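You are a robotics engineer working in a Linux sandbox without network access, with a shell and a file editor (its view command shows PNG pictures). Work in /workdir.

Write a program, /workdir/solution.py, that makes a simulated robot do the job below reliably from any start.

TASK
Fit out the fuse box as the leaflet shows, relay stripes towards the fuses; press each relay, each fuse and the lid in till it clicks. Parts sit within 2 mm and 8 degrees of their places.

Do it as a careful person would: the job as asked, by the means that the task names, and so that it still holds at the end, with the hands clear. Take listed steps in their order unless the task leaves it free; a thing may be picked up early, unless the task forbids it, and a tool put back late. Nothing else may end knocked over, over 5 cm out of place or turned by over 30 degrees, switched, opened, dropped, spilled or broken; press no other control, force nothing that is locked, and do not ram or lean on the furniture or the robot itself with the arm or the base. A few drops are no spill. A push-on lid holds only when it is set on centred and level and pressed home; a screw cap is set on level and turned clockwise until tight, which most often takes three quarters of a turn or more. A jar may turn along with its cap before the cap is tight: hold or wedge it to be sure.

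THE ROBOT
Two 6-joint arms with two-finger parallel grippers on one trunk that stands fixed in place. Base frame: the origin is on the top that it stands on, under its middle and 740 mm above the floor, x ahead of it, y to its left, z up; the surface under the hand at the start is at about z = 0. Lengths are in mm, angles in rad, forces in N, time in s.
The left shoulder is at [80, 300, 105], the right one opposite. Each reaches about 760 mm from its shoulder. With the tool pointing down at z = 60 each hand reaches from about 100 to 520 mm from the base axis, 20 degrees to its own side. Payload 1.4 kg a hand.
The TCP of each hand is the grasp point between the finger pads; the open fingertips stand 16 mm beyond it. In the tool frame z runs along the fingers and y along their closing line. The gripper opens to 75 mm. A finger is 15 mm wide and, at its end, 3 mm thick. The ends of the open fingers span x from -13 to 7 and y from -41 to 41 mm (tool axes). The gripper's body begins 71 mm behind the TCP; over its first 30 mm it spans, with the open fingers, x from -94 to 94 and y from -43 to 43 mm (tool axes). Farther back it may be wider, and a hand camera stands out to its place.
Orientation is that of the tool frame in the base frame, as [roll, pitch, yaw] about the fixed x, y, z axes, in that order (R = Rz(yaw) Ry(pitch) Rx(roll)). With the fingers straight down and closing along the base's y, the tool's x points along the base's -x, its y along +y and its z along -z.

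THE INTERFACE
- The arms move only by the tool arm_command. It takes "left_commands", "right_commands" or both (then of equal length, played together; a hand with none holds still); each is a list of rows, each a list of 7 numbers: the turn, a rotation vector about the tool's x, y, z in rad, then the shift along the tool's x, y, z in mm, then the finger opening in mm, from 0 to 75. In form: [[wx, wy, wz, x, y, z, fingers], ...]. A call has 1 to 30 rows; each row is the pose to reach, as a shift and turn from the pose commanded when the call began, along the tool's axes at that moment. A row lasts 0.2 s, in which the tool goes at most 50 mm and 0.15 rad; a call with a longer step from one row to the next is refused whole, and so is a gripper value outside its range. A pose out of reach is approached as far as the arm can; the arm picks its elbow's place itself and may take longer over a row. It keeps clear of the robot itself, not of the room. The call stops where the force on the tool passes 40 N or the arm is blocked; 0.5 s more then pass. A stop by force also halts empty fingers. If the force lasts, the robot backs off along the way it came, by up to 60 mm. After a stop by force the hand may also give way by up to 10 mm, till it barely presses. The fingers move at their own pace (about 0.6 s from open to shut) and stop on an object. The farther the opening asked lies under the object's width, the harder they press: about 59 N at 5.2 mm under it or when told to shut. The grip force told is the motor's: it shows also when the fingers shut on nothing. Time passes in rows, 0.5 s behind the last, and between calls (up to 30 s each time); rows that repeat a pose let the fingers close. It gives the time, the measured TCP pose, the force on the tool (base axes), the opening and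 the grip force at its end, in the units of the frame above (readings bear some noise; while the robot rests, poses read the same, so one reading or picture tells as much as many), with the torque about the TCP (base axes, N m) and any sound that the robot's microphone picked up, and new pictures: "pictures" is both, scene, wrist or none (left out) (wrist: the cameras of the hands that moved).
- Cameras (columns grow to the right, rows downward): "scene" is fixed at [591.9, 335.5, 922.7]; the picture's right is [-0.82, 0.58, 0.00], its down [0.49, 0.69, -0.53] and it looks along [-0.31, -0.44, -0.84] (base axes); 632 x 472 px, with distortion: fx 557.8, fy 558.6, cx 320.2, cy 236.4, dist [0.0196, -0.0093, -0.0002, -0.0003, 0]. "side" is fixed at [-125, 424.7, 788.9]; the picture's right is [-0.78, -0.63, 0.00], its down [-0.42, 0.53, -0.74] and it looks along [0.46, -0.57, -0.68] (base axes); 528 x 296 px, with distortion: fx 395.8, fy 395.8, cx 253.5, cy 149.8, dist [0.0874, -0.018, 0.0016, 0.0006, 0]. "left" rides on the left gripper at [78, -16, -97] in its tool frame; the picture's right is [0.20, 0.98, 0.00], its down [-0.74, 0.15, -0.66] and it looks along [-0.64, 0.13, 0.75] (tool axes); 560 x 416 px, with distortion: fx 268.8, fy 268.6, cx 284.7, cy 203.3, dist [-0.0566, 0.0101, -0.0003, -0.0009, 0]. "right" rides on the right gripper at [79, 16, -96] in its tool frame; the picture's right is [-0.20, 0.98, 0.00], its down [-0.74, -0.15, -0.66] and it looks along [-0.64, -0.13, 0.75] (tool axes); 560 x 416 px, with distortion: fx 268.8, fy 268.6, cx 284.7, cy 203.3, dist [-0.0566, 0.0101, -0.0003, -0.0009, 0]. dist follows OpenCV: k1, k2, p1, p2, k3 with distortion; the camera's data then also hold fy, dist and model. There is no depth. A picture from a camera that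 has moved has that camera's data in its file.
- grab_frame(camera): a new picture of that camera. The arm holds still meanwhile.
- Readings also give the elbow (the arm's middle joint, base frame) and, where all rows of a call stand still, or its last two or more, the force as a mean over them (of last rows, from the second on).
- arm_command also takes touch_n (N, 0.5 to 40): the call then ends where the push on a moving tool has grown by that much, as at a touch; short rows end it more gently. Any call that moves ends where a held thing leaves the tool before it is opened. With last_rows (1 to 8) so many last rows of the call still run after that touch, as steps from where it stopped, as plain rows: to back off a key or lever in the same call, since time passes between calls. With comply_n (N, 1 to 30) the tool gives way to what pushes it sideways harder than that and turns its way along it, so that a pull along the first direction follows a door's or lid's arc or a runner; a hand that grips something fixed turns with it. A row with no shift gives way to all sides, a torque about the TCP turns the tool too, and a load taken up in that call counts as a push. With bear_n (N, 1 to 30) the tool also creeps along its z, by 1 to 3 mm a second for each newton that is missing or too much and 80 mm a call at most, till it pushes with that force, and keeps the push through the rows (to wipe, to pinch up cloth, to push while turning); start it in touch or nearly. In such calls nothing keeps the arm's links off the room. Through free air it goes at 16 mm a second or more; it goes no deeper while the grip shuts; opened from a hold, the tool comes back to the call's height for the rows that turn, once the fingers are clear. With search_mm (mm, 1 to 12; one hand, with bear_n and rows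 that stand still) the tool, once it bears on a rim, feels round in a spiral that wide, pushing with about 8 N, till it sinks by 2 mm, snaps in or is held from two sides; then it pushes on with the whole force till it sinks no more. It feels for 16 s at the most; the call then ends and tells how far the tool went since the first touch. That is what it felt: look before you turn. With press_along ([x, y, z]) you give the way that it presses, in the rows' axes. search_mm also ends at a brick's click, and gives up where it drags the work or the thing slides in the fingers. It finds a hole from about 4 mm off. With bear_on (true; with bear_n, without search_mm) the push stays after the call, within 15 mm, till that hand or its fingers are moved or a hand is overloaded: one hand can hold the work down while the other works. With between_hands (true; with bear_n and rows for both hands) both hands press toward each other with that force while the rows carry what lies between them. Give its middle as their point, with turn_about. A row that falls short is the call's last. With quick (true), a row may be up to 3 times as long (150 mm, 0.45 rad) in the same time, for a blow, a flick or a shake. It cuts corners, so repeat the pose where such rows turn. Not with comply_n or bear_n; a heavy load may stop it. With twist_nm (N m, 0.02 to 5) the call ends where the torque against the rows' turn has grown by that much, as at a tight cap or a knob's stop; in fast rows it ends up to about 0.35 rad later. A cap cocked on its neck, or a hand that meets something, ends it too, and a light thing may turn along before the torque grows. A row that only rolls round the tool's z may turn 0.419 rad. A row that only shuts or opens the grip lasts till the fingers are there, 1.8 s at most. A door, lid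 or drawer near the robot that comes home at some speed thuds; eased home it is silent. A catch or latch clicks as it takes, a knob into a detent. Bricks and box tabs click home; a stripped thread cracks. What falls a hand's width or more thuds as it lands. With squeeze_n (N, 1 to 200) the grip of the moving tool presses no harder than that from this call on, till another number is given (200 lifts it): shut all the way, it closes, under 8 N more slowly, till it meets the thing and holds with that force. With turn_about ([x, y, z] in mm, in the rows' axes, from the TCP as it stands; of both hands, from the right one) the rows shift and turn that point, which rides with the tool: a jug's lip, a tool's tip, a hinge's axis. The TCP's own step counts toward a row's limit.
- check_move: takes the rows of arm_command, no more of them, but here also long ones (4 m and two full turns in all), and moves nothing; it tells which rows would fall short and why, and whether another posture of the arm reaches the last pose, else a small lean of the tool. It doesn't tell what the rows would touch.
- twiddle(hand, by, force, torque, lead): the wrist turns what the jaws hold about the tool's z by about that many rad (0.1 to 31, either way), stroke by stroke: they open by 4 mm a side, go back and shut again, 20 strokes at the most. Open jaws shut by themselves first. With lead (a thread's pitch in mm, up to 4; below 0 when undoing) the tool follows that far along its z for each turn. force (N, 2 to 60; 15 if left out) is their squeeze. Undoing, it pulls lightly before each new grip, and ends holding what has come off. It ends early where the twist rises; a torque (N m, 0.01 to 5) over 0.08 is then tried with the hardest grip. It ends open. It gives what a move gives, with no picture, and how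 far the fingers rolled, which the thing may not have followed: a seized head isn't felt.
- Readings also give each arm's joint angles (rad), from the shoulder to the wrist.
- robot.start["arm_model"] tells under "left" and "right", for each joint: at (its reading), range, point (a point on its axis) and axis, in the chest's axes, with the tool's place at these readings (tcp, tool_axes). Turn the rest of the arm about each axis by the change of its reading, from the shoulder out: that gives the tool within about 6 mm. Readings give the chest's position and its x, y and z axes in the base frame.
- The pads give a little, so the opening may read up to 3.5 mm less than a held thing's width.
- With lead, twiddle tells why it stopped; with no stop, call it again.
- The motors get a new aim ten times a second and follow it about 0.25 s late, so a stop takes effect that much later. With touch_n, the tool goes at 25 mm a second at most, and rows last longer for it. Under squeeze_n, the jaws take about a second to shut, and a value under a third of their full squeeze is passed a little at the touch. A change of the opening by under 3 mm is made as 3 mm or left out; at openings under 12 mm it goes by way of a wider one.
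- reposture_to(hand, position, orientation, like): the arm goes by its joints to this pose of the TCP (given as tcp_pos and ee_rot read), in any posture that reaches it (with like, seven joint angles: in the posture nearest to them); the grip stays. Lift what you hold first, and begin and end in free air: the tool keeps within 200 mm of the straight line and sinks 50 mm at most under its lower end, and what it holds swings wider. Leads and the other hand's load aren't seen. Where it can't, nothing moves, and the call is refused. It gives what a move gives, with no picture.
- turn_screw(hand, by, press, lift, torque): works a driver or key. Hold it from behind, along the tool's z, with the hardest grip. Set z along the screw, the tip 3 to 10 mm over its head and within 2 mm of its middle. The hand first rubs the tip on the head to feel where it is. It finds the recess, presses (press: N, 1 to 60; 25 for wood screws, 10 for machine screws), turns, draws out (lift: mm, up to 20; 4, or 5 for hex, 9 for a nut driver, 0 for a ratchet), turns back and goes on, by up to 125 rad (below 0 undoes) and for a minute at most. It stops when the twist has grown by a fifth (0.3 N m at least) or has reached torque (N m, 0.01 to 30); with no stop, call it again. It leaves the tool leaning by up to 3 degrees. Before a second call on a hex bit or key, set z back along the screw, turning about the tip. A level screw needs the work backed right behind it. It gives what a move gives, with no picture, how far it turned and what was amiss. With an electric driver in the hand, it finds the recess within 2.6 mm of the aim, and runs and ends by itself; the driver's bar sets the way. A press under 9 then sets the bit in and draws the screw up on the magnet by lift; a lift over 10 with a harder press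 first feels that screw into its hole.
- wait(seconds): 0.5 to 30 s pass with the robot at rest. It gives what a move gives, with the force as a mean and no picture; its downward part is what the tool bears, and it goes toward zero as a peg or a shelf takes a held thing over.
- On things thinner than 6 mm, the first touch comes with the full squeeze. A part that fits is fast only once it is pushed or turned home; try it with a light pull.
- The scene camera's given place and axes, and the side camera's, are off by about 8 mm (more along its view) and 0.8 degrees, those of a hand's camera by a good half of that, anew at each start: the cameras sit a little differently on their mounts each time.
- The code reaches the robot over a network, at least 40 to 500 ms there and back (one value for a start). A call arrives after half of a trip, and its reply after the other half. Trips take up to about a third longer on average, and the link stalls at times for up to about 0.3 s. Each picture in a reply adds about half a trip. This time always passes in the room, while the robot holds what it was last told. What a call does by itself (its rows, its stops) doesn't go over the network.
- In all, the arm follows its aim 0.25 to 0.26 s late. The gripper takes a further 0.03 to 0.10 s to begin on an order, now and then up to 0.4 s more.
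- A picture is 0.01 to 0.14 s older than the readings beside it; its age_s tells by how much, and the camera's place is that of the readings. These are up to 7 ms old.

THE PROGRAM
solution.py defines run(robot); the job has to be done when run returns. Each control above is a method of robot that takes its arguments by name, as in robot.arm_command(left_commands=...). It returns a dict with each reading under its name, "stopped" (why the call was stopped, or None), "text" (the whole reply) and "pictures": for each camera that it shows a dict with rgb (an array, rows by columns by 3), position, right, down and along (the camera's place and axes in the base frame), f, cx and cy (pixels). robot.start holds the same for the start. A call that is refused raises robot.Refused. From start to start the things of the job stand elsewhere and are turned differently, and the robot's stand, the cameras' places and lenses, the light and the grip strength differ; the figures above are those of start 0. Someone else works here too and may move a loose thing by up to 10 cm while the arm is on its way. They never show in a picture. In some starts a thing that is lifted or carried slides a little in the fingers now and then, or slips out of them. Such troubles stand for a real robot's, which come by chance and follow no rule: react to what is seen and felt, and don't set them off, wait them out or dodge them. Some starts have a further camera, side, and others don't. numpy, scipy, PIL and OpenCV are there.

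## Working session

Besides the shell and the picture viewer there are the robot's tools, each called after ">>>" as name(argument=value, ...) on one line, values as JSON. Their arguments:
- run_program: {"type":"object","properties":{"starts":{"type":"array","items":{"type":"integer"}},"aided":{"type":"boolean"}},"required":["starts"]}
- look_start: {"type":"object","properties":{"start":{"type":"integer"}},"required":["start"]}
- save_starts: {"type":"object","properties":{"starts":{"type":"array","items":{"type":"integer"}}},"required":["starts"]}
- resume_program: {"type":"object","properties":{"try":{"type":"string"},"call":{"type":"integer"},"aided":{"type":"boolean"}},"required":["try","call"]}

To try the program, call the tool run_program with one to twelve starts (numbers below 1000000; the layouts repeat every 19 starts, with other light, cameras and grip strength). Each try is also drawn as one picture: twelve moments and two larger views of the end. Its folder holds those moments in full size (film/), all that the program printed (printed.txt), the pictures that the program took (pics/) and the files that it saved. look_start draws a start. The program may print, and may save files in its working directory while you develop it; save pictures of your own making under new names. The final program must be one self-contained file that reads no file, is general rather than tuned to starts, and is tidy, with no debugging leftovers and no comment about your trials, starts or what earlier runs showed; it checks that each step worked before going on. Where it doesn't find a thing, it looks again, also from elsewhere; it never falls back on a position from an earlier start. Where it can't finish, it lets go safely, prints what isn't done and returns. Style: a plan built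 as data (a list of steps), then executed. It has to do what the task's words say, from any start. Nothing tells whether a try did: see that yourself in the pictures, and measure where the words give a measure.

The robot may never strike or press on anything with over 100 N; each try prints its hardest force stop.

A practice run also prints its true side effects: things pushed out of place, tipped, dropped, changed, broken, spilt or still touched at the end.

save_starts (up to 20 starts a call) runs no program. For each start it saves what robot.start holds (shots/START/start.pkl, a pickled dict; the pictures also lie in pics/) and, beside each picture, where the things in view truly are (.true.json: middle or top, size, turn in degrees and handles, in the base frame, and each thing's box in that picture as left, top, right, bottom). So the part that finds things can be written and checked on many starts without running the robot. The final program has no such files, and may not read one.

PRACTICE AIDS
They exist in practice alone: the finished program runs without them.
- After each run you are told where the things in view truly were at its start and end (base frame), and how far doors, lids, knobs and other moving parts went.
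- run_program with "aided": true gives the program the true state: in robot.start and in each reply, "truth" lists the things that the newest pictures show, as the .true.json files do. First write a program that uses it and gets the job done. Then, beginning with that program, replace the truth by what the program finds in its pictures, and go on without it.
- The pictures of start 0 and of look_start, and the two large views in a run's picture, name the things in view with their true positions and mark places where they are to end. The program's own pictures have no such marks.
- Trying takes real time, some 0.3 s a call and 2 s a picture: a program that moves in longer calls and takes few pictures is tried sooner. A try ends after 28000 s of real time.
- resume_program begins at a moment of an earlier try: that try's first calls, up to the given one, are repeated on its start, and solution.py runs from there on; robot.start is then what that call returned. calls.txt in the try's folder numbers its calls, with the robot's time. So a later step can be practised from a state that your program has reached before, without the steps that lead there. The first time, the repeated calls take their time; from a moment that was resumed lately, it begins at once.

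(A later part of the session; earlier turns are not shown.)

```bash
cd /workdir; cat src/g_scene.py src/h_plan.py
```

```text
# ------------------------------------------------------------ finding things

class Thing:
    """A part or the lid. Its frame is in the room while it rests, on the tool while it is held."""

    def __init__(self, colour, T, fit=1.0):
        self.colour, self.kind, self.T, self.fit = colour, KINDS[colour], T, fit
        self.striped = self.kind != "relay"  # whether it is known which way round it is

    def read_stripe(self, picture, T):
        """Turns a relay's frame to its stripe, if the picture shows that at T; gives the turn."""
        scores = stripe_scores(picture, T)
        quarters = turn(2, scores.argmax() * math.pi / 2 * (scores.max() > 0.15))
        self.T, self.striped = self.T @ quarters, self.striped or scores.max() > 0.15
        return quarters

    @property
    def middle(self):
        return spot(self.T, SHAPES[self.kind].middle)

    def blocks(self):
        thick, wide, tall = BODY[self.kind]
        x, y = {"fuse": (1, 12.5), "relay": (10, 10), "lid": (60, 135)}[self.kind]
        return [block(self.T, [-thick / 2, -wide / 2, 0], [thick / 2, wide / 2, tall]),
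                block(self.T, [-x, -y, -PINS[self.kind]], [x, y, 0])]

    def balls(self):
        return block_balls(self.blocks(), 12 if self.kind == "lid" else 5)


class Chart:
    """A square of the table seen from above: rows along y, columns along x."""

    def __init__(self, middle, half, step):
        self.corner, self.step = np.array(middle[:2], float) - half + step / 2, step
        self.x, self.y = np.meshgrid(*(c + np.arange(0, 2 * h, step) for c, h in zip(self.corner, np.broadcast_to(half, 2))))

    def views(self, pictures, heights):
        """For each picture: where the cells at these heights are in it, and how good its view of them is."""
        points = np.stack(np.broadcast_arrays(self.x, self.y, heights), -1).reshape(-1, 3)
        for picture in pictures:
            local = place(inv(picture.pose), points)
            lengths = np.linalg.norm(local, axis=1)
            steep = (picture.pose[2, 3] - points[:, 2]) / lengths
            at = picture.project(local).reshape(*self.x.shape, 2).astype(np.float32)
            worth = (steep * 300 / lengths) ** 4 * (steep > 0.55) * (local[:, 2] > 0.55 * lengths) * (lengths < 560)
            if worth.any():
                yield picture, at, (worth.reshape(self.x.shape) * sample(picture.free, at)).astype(np.float32)

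    def merge(self, pictures, heights, measure):
        """The mean over all views of a measure that is taken of each picture's tones on the chart."""
        total, weight = 0 * np.atleast_3d(measure(np.zeros(self.x.shape + (3,), np.float32))), np.full(self.x.shape + (1,), 1e-3, np.float32)
        for picture, at, worth in self.views(pictures, heights):
            total = total + np.atleast_3d(measure(sample(picture.tones, at))) * worth[..., None]
            weight += worth[..., None]
        return total / weight

    def match(self, image, shapes, yaws):
        """For each yaw, the best place for a pattern of rectangles as a score and a frame, the best first."""
        reach = max(math.hypot(abs(x) + a, abs(y) + b) for x, y, a, b, _ in shapes)
        size = 2 * math.ceil(reach / self.step) + 1
        pattern = drawing([size * self.step / 2] * 2, self.step, shapes)
        pattern /= pattern[pattern > 0].sum()
        found = []
        for yaw in yaws:
            turned = cv2.warpAffine(pattern, cv2.getRotationMatrix2D((size // 2, size // 2), -math.degrees(yaw), 1), (size, size))
            _, score, _, cell = cv2.minMaxLoc(cv2.filter2D(image, -1, turned, borderType=cv2.BORDER_CONSTANT))
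            found.append((score, planar(*self.corner + np.array(cell) * self.step, yaw)))
        return sorted(found, key=lambda each: -each[0])


TABLE = (340, -70), np.array([370, 590])  # the middle and half size of what the arms can reach
ALL_ROUND = rad(np.arange(0, 360, 4))


def find_box(picture, usable):
    """Seeks the box all over a picture whose own place may be known only roughly; gives what track_print does."""
    chart = Chart(picture.at_height([picture.centre - [0, 60]], BOX_HEIGHT)[0], 330, 2.5)

    def lines(tones):
        light, plain = tones[..., 2], blur(likeness(tones, "metal"), 2)
        return np.clip(blur(light, 0.8) - blur(light, 2), -0.05, 0.1) * plain * ramp(blur(light, 5), 0.3, -0.2)

    image = chart.merge([picture], BOX_HEIGHT, lines)[..., 0]
    shapes = [(x, y, a + (value > 0), b + (value > 0), value) for x, y, a, b, value in print_shapes()]
    for _, ground in chart.match(image, shapes, ALL_ROUND)[:4]:
        guess = shift(z=BOX_HEIGHT) @ ground
        box, count, weight = seek_print(picture, guess, np.ones(len(PRINT_POINTS), bool), 48)
        if box[2, 2] > 0.97 and count > max(0.6 * usable(box).sum(), 60):
            slipped = max(track_print(picture, box @ shift(x), usable(box @ shift(x)))[1] for x in (-62, 62))
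            if count > 1.08 * slipped:
                return box, count, weight
    return None, 0, None


def find_holder(pictures):
    """The frame under the middle of the board that holds parts, or None."""
    def holes(tones):
        dark = cv2.morphologyEx(tones[..., 2], cv2.MORPH_BLACKHAT, np.ones((27, 27)))
        return ramp(dark, 0.1, 0.6) * ramp(blur(tones[..., 1], 12), 0.1, 0.25)

    slots = SLOTS["fuse"] + SLOTS["relay"]
    shapes = [(0, 0, 110, 85, -0.05)] + [(x, y, a + 4, b + 4, -0.3) for x, y, a, b in slots] + [(*slot, 1) for slot in slots]
    chart = Chart(*TABLE, 2)
    _, T = chart.match(chart.merge(pictures, HOLDER[2], holes)[..., 0], shapes, ALL_ROUND)[0]
    chart = Chart(T[:2, 3], 165, 1)
    score, T = chart.match(chart.merge(pictures, HOLDER[2], holes)[..., 0], shapes, yaw_of(T) + rad(np.arange(-3, 3.1, 0.5)))[0]
    return T if score > 0.25 else None


def find_leaflet(pictures):
    """The frame in the middle of the leaflet's foot, x pointing behind it, or None."""
    chart = Chart(*TABLE, 3)
    image = chart.merge(pictures, 0, lambda tones: likeness(tones, "metal") * ramp(tones[..., 2], -0.6, -0.1))[..., 0]
    score, T = chart.match(image, [(6, 0, 24, 240, -1), (15, 0, 15, 210, 1)], rad(np.arange(-30, 31, 1.5)))[0]
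    return T if score > 0.55 else None


def find_lid(pictures, floor):
    """The lid, where it waits on the table, or None."""
    def bar(tones):
        dark = cv2.morphologyEx(tones[..., 2], cv2.MORPH_BLACKHAT, np.ones((13, 13)))
        return ramp(dark, 0.1, 0.5) * blur(likeness(tones, "metal"), 10)

    chart = Chart(*TABLE, 2.5)
    image = chart.merge(pictures, LID_TOP + 10, bar)[..., 0] * cv2.erode(np.float32(floor(chart.x, chart.y) == 0), np.ones((25, 25)))
    score, T = chart.match(image, [(0, 0, 22, 55, -0.35), (0, 0, 7, 40, 1)], ALL_ROUND[:45])[0]
    return Thing("black", shift(z=LID_TOP) @ T) if score > 0.2 else None


def find_parts(pictures, chart, floor, colours):
    """What may be parts of these colours; floor(x, y) is the height that they rest at, NaN where none can."""
    heights = floor(chart.x, chart.y)
    radii = np.hypot(*np.meshgrid(*[np.arange(-16, 17) * chart.step] * 2))
    disc, ring = (radii < 10).astype(np.float32), ((radii > 25) & (radii < 32)).astype(np.float32)
    for kind, lift in (("fuse", np.where(heights == HOLDER[2], 18, 7)), ("relay", 23)):
        own = [colour for colour in colours if KINDS[colour] == kind]
        if not own:
            continue
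        images = chart.merge(pictures, np.nan_to_num(heights) + lift, lambda tones: np.dstack([likeness(tones, c) for c in own]))
        for colour, image in zip(own, np.moveaxis(images, -1, 0)):
            blobs = cv2.filter2D(image, -1, disc / disc.sum() - ring / ring.sum()) * np.isfinite(heights)
            for _ in range(6):
                cell = np.unravel_index(blobs.argmax(), blobs.shape)
                if blobs[cell] < 0.15:
                    break
                near = np.array([chart.x[cell], chart.y[cell], heights[cell]])
                blobs[np.hypot(chart.x - near[0], chart.y - near[1]) < 20] = 0
                poses = ("flat", "sunk") if near[2] == HOLDER[2] else ("flat", "upright") if kind == "relay" else ("flat",)
                fits = [locate(picture, kind, colour, near, poses) for picture in best_views(pictures, near + [0, 0, 10])[:2]]
                if fits:
                    yield Thing(colour, max(fits, key=lambda each: each[1])[0], np.mean([share for _, share in fits]))


def best_views(pictures, point):
    """The pictures that show a point and its surroundings, the nearest and steepest first."""
    around = point + np.array([[0, 0, 0], [16, 0, 0], [-16, 0, 0], [0, 16, 0], [0, -16, 0]])
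    ways = [(picture.pose[:3, 3] - point, picture) for picture in pictures if picture.sees(around).all()]
    return [picture for way, picture in sorted(ways, key=lambda each: -each[0][2] ** 2 / np.linalg.norm(each[0]) ** 3)]


# ------------------------------------------------------------ choosing grips

Grip = collections.namedtuple("Grip", "arm frame width opening ready score")  # the tool's frame on the thing


def pinch(point, yaw, tilt, roll=0.0):
    """Tool frames with the pads at a point. A negative tilt lowers the camera."""
    return shift(*point) @ turn(2, yaw) @ turn(0, roll) @ DOWN @ turn(1, tilt) @ shift(*-PAD)


def lowest(frames, balls):
    return (place(frames, balls[:, :3])[..., 2] - balls[:, 3]).min(-1)


def table_grips(part):
    """Ways to take a resting part: tool frames, the width between the pads, and which allow a handover."""
    T, (thick, wide, tall), pins = part.T, BODY[part.kind], PINS[part.kind]
    if abs(T[2, 2]) > 0.7:
        tilts = [-50, -45, -40, 25, 30, 35]
        holds = [(1, [0, 0, tall / 2], wide)] + [(0, [0, 0, tall / 2], thick)] * (part.kind == "relay")
    else:
        tilts = [-45, -35, -25, -12, 0, 12, 22, 32]
        holds = [(1, [0, 0, 6], wide)] + [(2, [0, y, (tall - pins) / 2], tall + pins) for y in ((-8, 8) if part.kind == "fuse" else (0,))]
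    for axis, point, width in holds:
        yaw, tilt, roll = grid(math.atan2(-T[0, axis], T[1, axis]) + np.array([0, math.pi]), rad(tilts), rad([-5, 0, 5]))
        frames = pinch(spot(T, point), yaw, tilt, roll)
        if abs(T[2, 2]) > 0.7:
            yield frames, width, np.zeros(len(frames), bool), abs(roll)
            continue
        headward = frames[:, :3, 0] @ T[:3, 2] > 0
        ready = (axis == 1) & np.where(headward, tilt > rad(-15), tilt < rad(-20))
        for height in ([0.5] if part.kind == "fuse" else [6, 12]):
            drop = lowest(frames, hand_balls(width)[:2 * len(FINGER_BALLS)]) - (T[2, 3] - thick / 2 + height)
            yield shift(z=-drop) @ frames, width, ready, abs(roll) + 0.15 * abs(tilt) + 0.1 * (axis == 2) + 0.005 * height


def choose_grips(rig, part, arms):
    """The grips on a resting part that are in reach and clear of other things, the surest first."""
    blocks, found = rig.blocks((part,)) + ROBOT, []
    for frames, width, ready, awkward in table_grips(part):
        for arm in arms:
            reach = np.minimum(arm.slack(frames), arm.slack(shift(z=50) @ frames))
            own = np.flatnonzero(reach > 0.04)
            if not len(own):
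                continue
            q = arm.joints(frames[own])
            room = rig.room_at(arm, (part,), alone=True, fingers=False, shy=0)(q)
            ease = 8 * np.minimum(reach[own] - 0.3, 0) + 0.1 * np.minimum(body_room(*arm_balls(arm, q, False)) - 35, 0)
            for play in (7, 4.5, 2.5):
                fingers = hand_balls(width + 2 * play)[:2 * len(FINGER_BALLS)]
                clear = np.minimum(distance(place(frames[own], fingers[:, :3]), fingers[:, 3], blocks), room / 2)
                scores = np.minimum(clear, play) + ease - 10 * awkward[own]
                found += [Grip(arm, inv(part.T) @ frames[k], width, width + 2 * play, ready[k] and arm is rig.left, score)
                          for k, score, free in zip(own, scores, clear) if free > 1.2]
    return sorted(found, key=lambda grip: -grip.score)


def choose_bed(rig, arm):
    """The tool frame at which an arm can let go of its part, so that it lies free and handy for the left hand."""
    part = arm.load
    x, y = grid(np.arange(110, 480, 22.0), np.arange(-260, 300, 22.0))
    beds = np.c_[x, y, 0 * x + 4][:, None]
    free = np.minimum(np.minimum(distance(beds, 0, rig.blocks()), distance(beds, 55, ROBOT)), 75)
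    handy = free - 0.06 * np.hypot(x - 260, y - 80) - 0.03 * np.hypot(x - arm.tool[0, 3], y - arm.tool[1, 3])
    index, yaw, raised, rolled = grid(np.argsort(-handy)[:40], rad(np.arange(0, 360, 30)), rad([0, 10, 20, 30, 45, 60]),
                                      rad([0, 180] if part.kind == "fuse" else [0, 90, 180, 270]))
    grounds = planar(x[index], y[index], yaw)
    frames = grounds @ turn(1, raised) @ rests(part.kind)["flat"] @ turn(2, rolled) @ inv(part.T)
    again = np.max([rig.left.slack(grounds @ pinch([5, 0, 5], turned, rad(tilt))) for turned, tilt in ((0, 0), (math.pi, -25))], 0)
    good = frames[:, 2, 2] < -0.6
    frames, scores = frames[good], (handy[index] / 15 - 5 * raised + 8 * np.minimum(again, 0.4))[good]
    balls = np.vstack([hand_balls(arm.opening + 16)[:2 * len(FINGER_BALLS)], part.balls()])
    frames = shift(z=1 - lowest(frames, balls)) @ frames
    reach = np.minimum(arm.slack(frames), arm.slack(shift(z=50) @ frames))
    scores += np.where(reach > 0.08, 8 * np.minimum(reach, 0.3), -99) + 3 * np.minimum(lowest(frames, HAND_BALLS) / 20, 1)
    order = np.argsort(-scores)[:400]
    order = order[reach[order] > 0.08]
    if len(order):
        room = rig.room_at(arm, alone=True, fingers=False)(arm.joints(frames[order]))
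        clear = np.minimum(room, distance(place(frames[order], balls[:, :3]), balls[:, 3], rig.blocks()))
        best = np.argmax(np.where(clear > 6, scores[order] + np.minimum(clear, 25) / 5, -999))
        if clear[best] > 6:
            return frames[order[best]]
    raise Trouble("no free place to lay a part on")


def head_grip(arm, kind, socket, closing):
    """The tool's frame on a part, closing along the part's x (0) or y (1), that best reaches its socket."""
    yaw, tilt = grid(rad(np.array([90, 270]) - 90 * closing), rad([-30, -25, -20, -15, -10, 0, 10]))
    grips = pinch([0, 0, BODY[kind][2] - 9], yaw, tilt)
    reach = np.min([arm.slack(shift(z=z) @ socket @ grips) for z in (-8, 50)], 0)
    if reach.max() < 0.02:
        raise Trouble("the socket is out of reach")
    return grips[np.argmax(np.where(reach > 0.02, np.minimum(reach, 0.3) - 0.5 * abs(tilt + rad(20)), -9))]


def choose_meeting(rig, grips):
    """Where a part is best held for passing it on, with these tool frames on it: low, over bare table."""
    random = np.random.default_rng(rig.routes)
    frames = shift(*random.uniform([120, -150, 90], [420, 250, 260], (20000, 3)).T)
    frames[:, :3, :3] = Rotation.from_quat(random.normal(size=(len(frames), 4))).as_matrix()
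    rooms, blocks = [rig.room_at(arm, alone=True) for arm in rig.arms], rig.blocks()
    for _ in range(5):
        tools = [(arm, room, frames @ grip @ shift(z=-back)) for arm, room, grip in zip(rig.arms, rooms, grips) for back in (0, 55)]
        scores = np.min([arm.slack(T) for arm, _, T in tools], 0)
        keep = np.argsort(-(np.minimum(scores, 0.35) - frames[:, 2, 3] / 2500))[:120]
        frames, scores = frames[keep], scores[keep]
        for arm, room, T in tools:
            scores = np.minimum(scores, np.nan_to_num(room(arm.joints(T[keep])) / 100, nan=-9))
        bare = distance(frames[:, None, :3, 3] * [1, 1, 0], 0, blocks)
        order = np.argsort(-(np.minimum(scores, 0.35) - frames[:, 2, 3] / 1500 + np.minimum(bare, 50) / 800))[:15]
        best, score = frames[order[0]], scores[order[0]]
        nudges = shift(*random.normal(0, 15, (3, 15 * 40)))
        nudges[:, :3, :3] = Rotation.from_rotvec(random.normal(0, 0.1, (len(nudges), 3))).as_matrix()
        frames = np.vstack([best[None], np.repeat(frames[order], 40, 0) @ nudges])
    return best, score


def lid_grip(rig, lid):
    """The right hand's grip on the lid's handle, and the seat, of two, that it reaches best with it."""
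    arm = rig.right
    yaw, tilt, way = grid(rad([90, 270]), rad(np.arange(-30, 31, 5)), rad([0, 180]))
    grips = pinch([0, 0, 0], yaw, tilt)
    grips = shift(z=2.5 - lowest(grips, hand_balls(0)[:len(FINGER_BALLS)])) @ grips
    seats = SOCKETS["lid"][0] @ turn(2, way)
    reach = np.min([arm.slack(shift(z=z) @ T @ grips) for T in (lid.T, rig.box @ seats) for z in (-8, 65)], 0)
    best = np.argmax(np.minimum(reach, 0.3) - 0.3 * abs(tilt + rad(10)))
    return Grip(arm, grips[best], BODY["lid"][0], 36, reach[best] > 0.03, 9), seats[best]
```

```bash
cd /workdir; cat src/i_bench.py src/c_thing.py
```

```text
# ------------------------------------------------------- knowing the table

PARK = np.array([-0.5, -0.25, 1.25, 1.35, 1.57, 0])
LOOKS = {"right": [(310, -110), (330, -430), (490, -150), (120, -90)],
         "left": [(330, 110), (120, 110), (280, 350), (510, 300), (510, 90)]}
BLIND_SPOT = block(ROOM, [-200, 410, 0], [110, 900, 200])  # beside the left arm
UNSEEN = [block(ROOM, [170, -800, 0], [800, 800, 72]), block(ROOM, [0, -200, 0], [800, 200, 52])]


def within(T, x, y, low, high):
    """Which places lie in a rectangle that is given in the frame T."""
    local = place(inv(T), np.stack([x, y, 0 * x], -1))[..., :2]
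    return ((local > low) & (local < high)).all(-1)


class Bench(Rig):
    """The robot and what it knows of the things on its table."""

    def __init__(self, robot):
        super().__init__(robot)
        self.boxes, self.views = [], []  # the places that the box has had, and all views of its print
        self.holder = self.leaflet = self.lid = None
        self.parts = []  # the loose ones
        self.seated = []  # with their frames on the box
        self.surveyed = False

    @property
    def box(self):
        return self.boxes[-1]

    def blocks(self, without=()):
        edge = 520 if self.holder is None else max(self.holder[1, 3] + 340, 450)
        blocks = [ROBOT[0], BLIND_SPOT, block(ROOM, [-200, edge, 0], [900, 1200, 160]), block(ROOM, [300, edge + 80, 0], [900, 1200, 300])]
        if not self.surveyed and "unknown" not in without:
            blocks += UNSEEN
        if self.leaflet is None:
            blocks.append(block(shift(465) @ turn(1, rad(20)), [0, -900, -50], [300, 900, 900]))
        else:
            blocks.append(block(self.leaflet @ turn(1, rad(20)), [-3, -216, -70], [200, 216, 286]))
        if self.holder is not None:
            blocks.append(block(self.holder, [-HOLDER[0], -HOLDER[1], 0], HOLDER))
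        if self.boxes and "box" not in without:
            blocks += [block(self.box, [-x, -y, -BOX_HEIGHT], [x, y, z]) for x, y, z in ((135, 60, 0), (150, 68, -43))]
            blocks += [block(self.box, [-150, -15, -BOX_HEIGHT], [0, 15, -8])]
            blocks += [(self.box @ T, half) for part in self.seated for T, half in part.blocks()[:1 + (part.kind == "lid")]]
        return blocks + [b for thing in self.parts + [self.lid] if thing is not None and thing not in without for b in thing.blocks()]

    def floor(self, x, y):
        """The height at which a loose part would rest; NaN where none is to be looked for."""
        heights = np.zeros_like(x)
        if self.holder is not None:
            heights[within(self.holder, x, y, -np.array(HOLDER[:2]), HOLDER[:2])] = HOLDER[2]
        heights[within(self.box, x, y, [-158, -68], [150, 68])] = np.nan
        heights[within(self.box, x, y, [-130, -55], [130, 55])] = BOX_HEIGHT
        for part in self.seated:
            half = SHAPES[part.kind].half[:2] + 7
            heights[within(self.box @ part.T, x, y, -half, half)] = np.nan
        if self.leaflet is not None:
            heights[within(self.leaflet, x, y, [-8, -218], [400, 218])] = np.nan
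        if self.lid is not None:
            heights[within(self.lid.T, x, y, [-66, -141], [66, 141])] = np.nan
        heights[(x < 104) & (abs(y) > 192) | (np.hypot(x, y) < 66)] = np.nan
        return heights

    def park(self, arm):
        if abs(arm.q - PARK).max() > 0.08:
            self.travel(arm, arm.links(PARK)[-1], 25)

    def usable(self, picture, box):
        """Which points of the print neither the robot nor a part hides."""
        bodies = [(box @ T, half) for part in self.seated for T, half in part.blocks()[:1]]
        bodies += [(arm.tool @ T, half) for arm in self.arms if arm.load is not None
                   for T, half in arm.load.blocks()[:1 + (arm.load.kind != "lid")]]
        corners = np.stack(grid(*[[-1, 1]] * 3), -1)
        solids = [solid(place(inv(picture.pose) @ T, corners * (half + 0.6))) for T, half in bodies]
        return picture.sees(PRINT_POINTS, box) & ~shaded(place(inv(picture.pose) @ box, PRINT_POINTS), solids)

    def view_box(self, arm, picture, play):
        """Learns from a picture where the box is and how the arm errs; tells whether it showed the print."""
        count = 0
        if self.boxes:
            box, count, sharpness = seek_print(picture, self.box, self.usable(picture, self.box), play)
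        if not count or count < max(0.6 * self.usable(picture, box).sum(), 60):
            box, count, sharpness = find_box(picture, functools.partial(self.usable, picture))
        if not count:
            return False
        if not self.boxes or np.linalg.norm(place(box, PRINT_POINTS) - place(self.box, PRINT_POINTS), axis=1).max() > play:
            self.boxes.append(planar(*box[:2, 3], yaw_of(box), BOX_HEIGHT))
        self.views.append(dict(arm=arm.name, q=arm.q, lag=arm.lag, seen=inv(picture.pose) @ box,
                               place=len(self.boxes) - 1, weight=view_weight(arm.tool, box, sharpness)))
        self.boxes = calibrate(self.arms, self.boxes, self.views)
        return True

    def find_box(self, arm):
        """Looks for the box where it was, then all over the table."""
        places = [self.box[:2, 3]] * 2 if self.boxes else []
        postures = []
        for x, y in places + LOOKS["right"] + LOOKS["left"][:2] + [(230, -230), (400, -20)]:
            try:
                self.face(arm, (x, y, 30), (260, 300), 35, postures[:1] if len(places) and len(postures) == 1 else ())
            except Trouble:
                continue
            postures.append(arm.q)
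            if self.view_box(arm, self.picture(arm), 8 if self.surveyed else 64):
                return
        raise Trouble("the box is not to be seen")

    def calibrate(self, arm):
        """Views the print of the box from postures that differ as much as they can; gives the pictures."""
        if not self.boxes:
            self.find_box(arm)
        pictures, good = [], 0
        while good < 7:
            if len(pictures) == 12:
                raise Trouble("too few views of the box")
            self.face(arm, self.box[:3, 3], (200, 260), 45 if good < 2 else 35, [picture.q for picture in pictures])
            pictures.append(self.picture(arm))
            good += self.view_box(arm, pictures[-1], 64 if good < 3 else 24)
        return pictures

    def look_around(self, arm, again):
        """Pictures of the arm's side of the table; `again`, they are taken from other places."""
        pictures = []
        for x, y in LOOKS[arm.name] + np.random.default_rng(self.routes).uniform(-50, 50, (1, 2)) * again:
            try:
                self.face(arm, (x, y, 0), (300, 340), 35)
            except Trouble:
                continue
            pictures.append(self.picture(arm))
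        return pictures

    def survey(self):
        """Calibrates both arms on the box and finds all things."""
        self.boxes, self.views, pictures = [], [], []
        for arm in self.arms:
            self.fit_camera(arm)
        for arm in (self.right, self.left):
            self.park(self.other(arm))
            pictures += self.calibrate(arm) + self.look_around(arm, False)
        for picture in pictures:
            picture.pose = picture.arm.links(picture.q)[-1] @ picture.arm.mount
        arms = {arm.name: arm for arm in self.arms}
        misses = [gap(arms[view["arm"]].links(view["q"])[-1] @ arms[view["arm"]].mount @ view["seen"], self.boxes[view["place"]])[0]
                  for view in self.views]
        if np.sort(misses)[-2] > 4:
            raise Trouble("the views of the box disagree")
        self.take_stock(pictures)

    def fit_camera(self, arm):
        """Finds how the camera sits on the hand."""
        self.grip(arm, OPEN)
        fits = [fit_mount([self.picture(arm)], MOUNTS[arm.name], OPEN)]
        for x, y in LOOKS[arm.name]:
            if fits[-1][1] > 0.55:
                break
            self.park(self.other(arm))
            self.face(arm, (x, y, 0), (300, 340), 35)
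            fits.append(fit_mount([self.picture(arm)], MOUNTS[arm.name], OPEN))
        arm.mount = max(fits, key=lambda fit: fit[1])[0]

    def look_again(self):
        """Finds all things anew, from other places than before."""
        self.surveyed, pictures = False, []
        for arm in (self.right, self.left):
            self.park(self.other(arm))
            pictures += self.look_around(arm, True)
            if arm is self.right:
                self.surveyed = True
                self.find_box(arm)
                self.surveyed = False
        self.take_stock(pictures)

    def take_stock(self, pictures):
        """Finds the things in pictures of the whole table."""
        self.leaflet, self.holder, self.lid, self.parts = find_leaflet(pictures), find_holder(pictures), None, []
        if not any(part.kind == "lid" for part in self.seated):
            self.lid = find_lid(pictures, self.floor)
        wanted = self.wanted()
        for part in self.loose_parts(pictures, Chart(*TABLE, 2)):
            if wanted[part.colour] > 0 or part.fit > 0.55:
                wanted[part.colour] -= 1
                self.parts.append(part)
        self.surveyed = True

    def wanted(self):
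        """How many parts of each colour aren't in the box yet."""
        return collections.Counter(FUSES + RELAYS) - collections.Counter(part.colour for part in self.seated)

    def loose_parts(self, pictures, chart):
        """The parts that the pictures show on a chart, the surest first."""
        kept = []
        for part in sorted(find_parts(pictures, chart, self.floor, list(self.wanted())), key=lambda each: -each.fit):
            if part.T[2, 2] > 0.7 and abs(part.T[2, 3] - HOLDER[2]) < 5:
                slots = place(self.holder, [(x, y, HOLDER[2]) for x, y, _, _ in SLOTS[part.kind]])
                if np.linalg.norm(slots - part.T[:3, 3], axis=1).min() > 8:
                    continue
            if part.fit > 0.3 and all(np.linalg.norm(part.middle - other.middle) > 20 for other in kept):
                kept.append(part)
        return kept

    def inspect(self, part):
        """Looks closely at a part and its neighbours; gives the part as it is found, or None."""
        postures = []
        for arm in (self.left, self.left, self.right):
            try:
                self.park(self.other(arm))
                self.face(arm, part.middle, (170, 200, 240), 20, postures if arm is self.left else ())
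            except Trouble:
                continue
            postures.append(arm.q)
            found = [new for new in self.loose_parts([self.picture(arm)], Chart(part.middle, 140, 2)) if new.fit > 0.45]
            self.parts = found + [old for old in self.parts if all(np.linalg.norm(new.middle - old.middle) > 20 for new in found)]
            alike = [new for new in found if new.colour == part.colour]
            same = [new for new in alike if np.linalg.norm(new.middle - part.middle) < 20]
            if same:
                return same[0]
            if alike and len(postures) > 1:
                break
        self.parts = [old for old in self.parts if old is not part]
        return None

    def pick_out(self, colour):
        """A loose part of this colour that has just been seen from close by."""
        def ease(part):
            return max([grip.score + 3 * grip.ready for grip in choose_grips(self, part, self.arms)], default=-9) + 10 * min(part.fit, 0.6)

        for search in range(3):
            for _ in range(4):
                own = [part for part in self.parts if part.colour == colour]
                part = self.inspect(max(own, key=ease)) if own else None
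                if part is not None:
                    return part
            if search < 2:
                self.look_again()
        raise Trouble(f"no {colour} {KINDS[colour]} is to be seen")


# ------------------------------------------------------- the parts in a picture

HUES = {"red": (29, 0.6), "orange": (67, 0.7), "yellow": (85, 0.7), "green": (169, 0.35), "teal": (210, 0.35), "blue": (236, 0.5)}
SHADES = {"black": (-9, -0.45), "grey": (-1.0, 0.35), "white": (0.1, 9), "metal": (-9, 9)}


def ramp(x, start, end):
    return np.clip((x - start) / (end - start), 0, 1)


def likeness(tones, colour):
    """How much tones look like a colour, from 0 to 1."""
    red, warm, light = np.moveaxis(tones, -1, 0)
    depth = np.hypot(red, warm)
    if colour in SHADES:
        low, high = SHADES[colour]
        plain = ramp(0.4 * red + 0.92 * warm, 0.24, 0.1) * ramp(depth, 0.45, 0.3)
        return plain * ramp(light, low - 0.15, low + 0.15) * ramp(light, high + 0.15, high - 0.15)
    hue, least = HUES[colour]
    off = abs((np.degrees(np.arctan2(warm, red)) - hue + 180) % 360 - 180)
    width = 9 if colour in ("orange", "yellow") else 14
    return ramp(off, 1.3 * width, 0.7 * width) * ramp(depth, 0.75 * least, 1.25 * least)


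class Cuboid:
    """Points on the twelve edges of a body that stands on its frame's xy plane."""

    def __init__(self, size, rounding):
        self.half, self.rounding = np.array(size) / 2, rounding
        self.middle = np.array([0, 0, self.half[2]])
        signs, ways, places = [], [], []
        for axis, a, b in itertools.product(range(3), (-1, 1), (-1, 1)):
            for t in np.linspace(-1, 1, 2 + min(int(size[axis] / 4), 10)) * (self.half[axis] - 2):
                signs.append(np.roll([0, a, b], axis))
                ways.append(np.eye(3)[axis])
                places.append(ways[-1] * t)
        self.signs, self.ways = np.array(signs), np.array(ways)
        self.points = self.middle + self.signs * (self.half - rounding) + places

    def outline(self, picture, frames):
        """For each frame: the edges' pixels, their outward normals, and their share in the outline."""
        seen = inv(picture.pose) @ frames
        eyes = inv(seen)[..., None, :3, 3] - self.middle
        facing = (self.signs * eyes > self.half - self.rounding).sum(-1)
        local = place(seen, self.points)
        at = picture.project(local)
        along = picture.project(place(seen, self.points + self.ways)) - at
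        lengths = np.linalg.norm(along, axis=-1) + 1e-9
        normals = along[..., ::-1] * [1, -1] / lengths[..., None]
        normals *= np.sign(((at - picture.project(place(seen, [self.middle]))) * normals).sum(-1))[..., None]
        scale = picture.focal[0] / np.maximum(local[..., 2], 30)
        return at + normals * (self.rounding * scale)[..., None], normals, (facing == 1) * np.minimum(lengths / scale, 1)


SHAPES = {"fuse": Cuboid(BODY["fuse"], 0.3), "relay": Cuboid(BODY["relay"], 1.0), "lid": Cuboid(BODY["lid"], 0.5)}


def outline_scores(picture, kind, colour, frames, shown=None):
    """How well a body's outline fits the picture at each of the frames, from 0 to 1."""
    at, normals, shares = SHAPES[kind].outline(picture, frames)
    shares = shares * (sample(picture.free, at) if shown is None else shown)
    inner, outer = (sample(picture.tones, at + step * normals) for step in (-2, 2))
    contrast = ramp(np.linalg.norm((inner - outer) * np.float32([1, 1, 0.6]), axis=-1), 0.03, 0.3)
    fits = likeness(inner, colour) * contrast * (1 - (0.3 if colour in SHADES else 0.8) * likeness(outer, colour))
    return (fits * shares).sum(-1) / np.maximum(shares.sum(-1), 12)


def fit_outline(picture, kind, colour, T, spread, reaches=(2.5, 1.5), axes=np.eye(4)):
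    """Moves the frame T onto the body's outline, by about `spread` along `axes`; also gives the share that fits."""
    shape, x, spread = SHAPES[kind], np.zeros(7), np.r_[spread, 0.3]  # the last: pixels by which blur widens it
    image = blur(picture.rgb.astype(np.float32), 0.5)

    def moved(x):
        return T @ axes @ frame(x) @ inv(axes)

    for reach in reaches:
        at, normals, shares = shape.outline(picture, moved(x))
        used = (shares > 0.15) & picture.sees(shape.points + 0.5 * shape.signs * [1, 0, 1], moved(x))
        if used.sum() < 8:
            return T, 0.0
        at, normals, shares = at[used], normals[used], shares[used]
        cut = profiles(image, at, normals, reach + 1.25)
        offsets, heights = peaks(np.linalg.norm(cut[:, 6:] - cut[:, :-6], axis=-1))
        goal = at + normals * offsets[:, None]
        own = likeness(sample(picture.tones, (goal - 2.5 * normals)[None])[0], colour)
        weights = ramp(heights, 4, 14) * ramp(own, 0.05, 0.4) * (abs(offsets) < reach + 0.25)

        def misses(x):
            seen = shape.outline(picture, moved(x))[0][used]
            return np.r_[(((seen - goal) * normals).sum(1) + x[6]) * weights * np.sqrt(shares), 0.6 * x / spread]

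        fit = least_squares(misses, x, loss=edge_loss(len(goal)), f_scale=reach / 3, x_scale=spread, max_nfev=10)
        x = fit.x
    return moved(x), np.average(weights * (abs(fit.fun[:-7]) < 0.8), weights=shares)


def rests(kind):
    """The ways in which a part can rest, as frames from the point of the surface under its body."""
    thick, _, tall = BODY[kind]
    return {"flat": shift(tall / 2, 0, thick / 2) @ turn(1, -math.pi / 2), "sunk": np.eye(4),
            "upright": shift(z=PINS[kind]), "inverted": shift(z=tall) @ turn(1, math.pi)}


def tones_at(picture, kind, T, points):
    """The tones at points of a part; NaN where they are hidden."""
    shape, seen = SHAPES[kind], inv(picture.pose) @ T
    body = solid(place(seen, shape.middle + (shape.half - 0.3) * np.stack(grid(*[[-1, 1]] * 3), -1)))
    shown = picture.sees(points, T) & ~shaded(place(seen, points), [body])
    return np.where(shown[:, None], sample(picture.tones, picture.pixels(points, T)[None])[0], np.nan)


def pin_score(picture, kind, T):
    """How clearly the pins show where the frame puts them, from 0 to 1."""
    x, own, beside = (0, [-8.25, -8.25, 8.25, 8.25], [-15, -1, 1, 15]) if kind == "fuse" else (6, [-6, -2, 2, 6], [-15, -16, 16, 15])
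    on, off = (tones_at(picture, kind, T, np.stack(grid([x], y, [-4, -6, -8, -10]), -1)) for y in (own, beside))
    metal = likeness(on, "metal")
    marks = metal * (1 - likeness(off, "metal") + ramp(np.linalg.norm(on - off, axis=1), 0.05, 0.35)) / 2
    return np.nansum(marks) / max(np.isfinite(marks).sum(), 6)


def stripe_scores(picture, T):
    """How much darker than the rest the head of a relay is at the stripe's place, for each quarter turn."""
    points = np.stack(grid(np.linspace(-6, 6, 5), [-10.3, -9.5, -8.7], [BODY["relay"][2]]), -1)
    lights = np.array([tones_at(picture, "relay", T @ turn(2, k * math.pi / 2), points)[:, 2] for k in range(4)])
    counts = np.isfinite(lights).sum(1)
    means = np.where(counts >= 6, np.nansum(lights, 1) / np.maximum(counts, 1), np.nan)
    if np.isfinite(means).sum() < 3:
        return np.zeros(4)
    return np.nan_to_num([np.nanmin(np.delete(means, k)) - means[k] for k in range(4)])


def locate(picture, kind, colour, near, poses, reach=6):
    """The frame of a part that rests in one of the poses near a point of a surface, and how well it fits."""
    steps, found = np.arange(-reach, reach + 0.1, 1.5), []
    turns = 4 if kind == "relay" else 2
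    x, y, yaw = grid(steps, steps, rad(np.arange(0, 360 / turns, 6)))
    grounds = planar(near[0] + x, near[1] + y, yaw, near[2])
    for pose in poses:
        rest = rests(kind)[pose]
        ground = grounds[outline_scores(picture, kind, colour, grounds @ rest).argmax()]
        for k in range(turns if pose == "flat" else 1):
            T = ground @ turn(2, k * 2 * math.pi / turns) @ rest
            if pose == "flat":
                mark = pin_score(picture, kind, T)
            elif kind == "relay":
                stripes = stripe_scores(picture, T)
                T, mark = T @ turn(2, stripes.argmax() * math.pi / 2), ramp(stripes.max(), 0, 0.3)
            else:
                mark = 0.3
            found.append((outline_scores(picture, kind, colour, T[None])[0] + 0.5 * mark, mark, T))
    _, mark, T = max(found, key=lambda each: each[0])
    T, share = fit_resting(picture, kind, colour, T)
    return T, share * ramp(mark, 0, 0.2)


def fit_resting(picture, kind, colour, T):
    """As fit_outline, for a thing that can only slide and turn on its surface."""
    upward = abs(T[2, :3]) > 0.7
    return fit_outline(picture, kind, colour, T, np.r_[np.where(upward, 0.1, 1e-4), np.where(upward, 1, 4)], axes=shift(*SHAPES[kind].middle))


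def in_shade(colour):
    """What can be told of a colour in the shade of a hand."""
    return "metal" if colour in ("grey", "white") else colour


def locate_held(picture, thing, tool, play):
    """The frame of a thing between the pads of a tool, on that tool, and how well it fits."""
    kind, colour = thing.kind, in_shade(thing.colour)
    pads, shape = tool @ shift(*PAD), SHAPES[kind]
    start = tool @ thing.T
    x, z, pitch = grid(*[np.linspace(-play, play, 1 + 2 * math.ceil(play / 1.2))] * 2, rad(np.arange(-play, play + 0.1) * 2.5))
    frames = pads @ shift(x, 0, z) @ turn(1, pitch) @ inv(pads) @ start
    shown = picture.sees(shape.points + 0.5 * shape.signs * [1, 0, 1], start)
    scores = outline_scores(picture, kind, colour, frames, shown) - 0.004 * np.hypot(x, z) - 0.15 * abs(pitch)
    fits = [fit_outline(picture, kind, colour, T, np.r_[rad([0.7, 1.5, 0.7]), 1.5, 0.5, 1.5], axes=inv(T) @ pads)
            for T in (start, frames[scores.argmax()])]
    T, share = fits[1] if fits[1][1] > fits[0][1] + 0.12 else fits[0]
    return inv(tool) @ T, share


def locate_offered(picture, thing, T):
    """The frame of a thing that the other hand holds near the frame T, and how well it fits."""
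    shape, colour = SHAPES[thing.kind], in_shade(thing.colour)
    slips = np.stack(grid(*[np.arange(-6, 6.1, 1)] * 2, [0]), -1) @ picture.pose[:3, :3].T
    frames = shift(*slips.T) @ T
    shown = picture.sees(shape.points + 0.5 * shape.signs, T)
    scores = outline_scores(picture, thing.kind, colour, frames, shown) - 0.015 * np.linalg.norm(slips, axis=1)
    return fit_outline(picture, thing.kind, colour, frames[scores.argmax()], np.r_[rad([1.5] * 3), [1.5] * 3],
                       axes=shift(*shape.middle))
```

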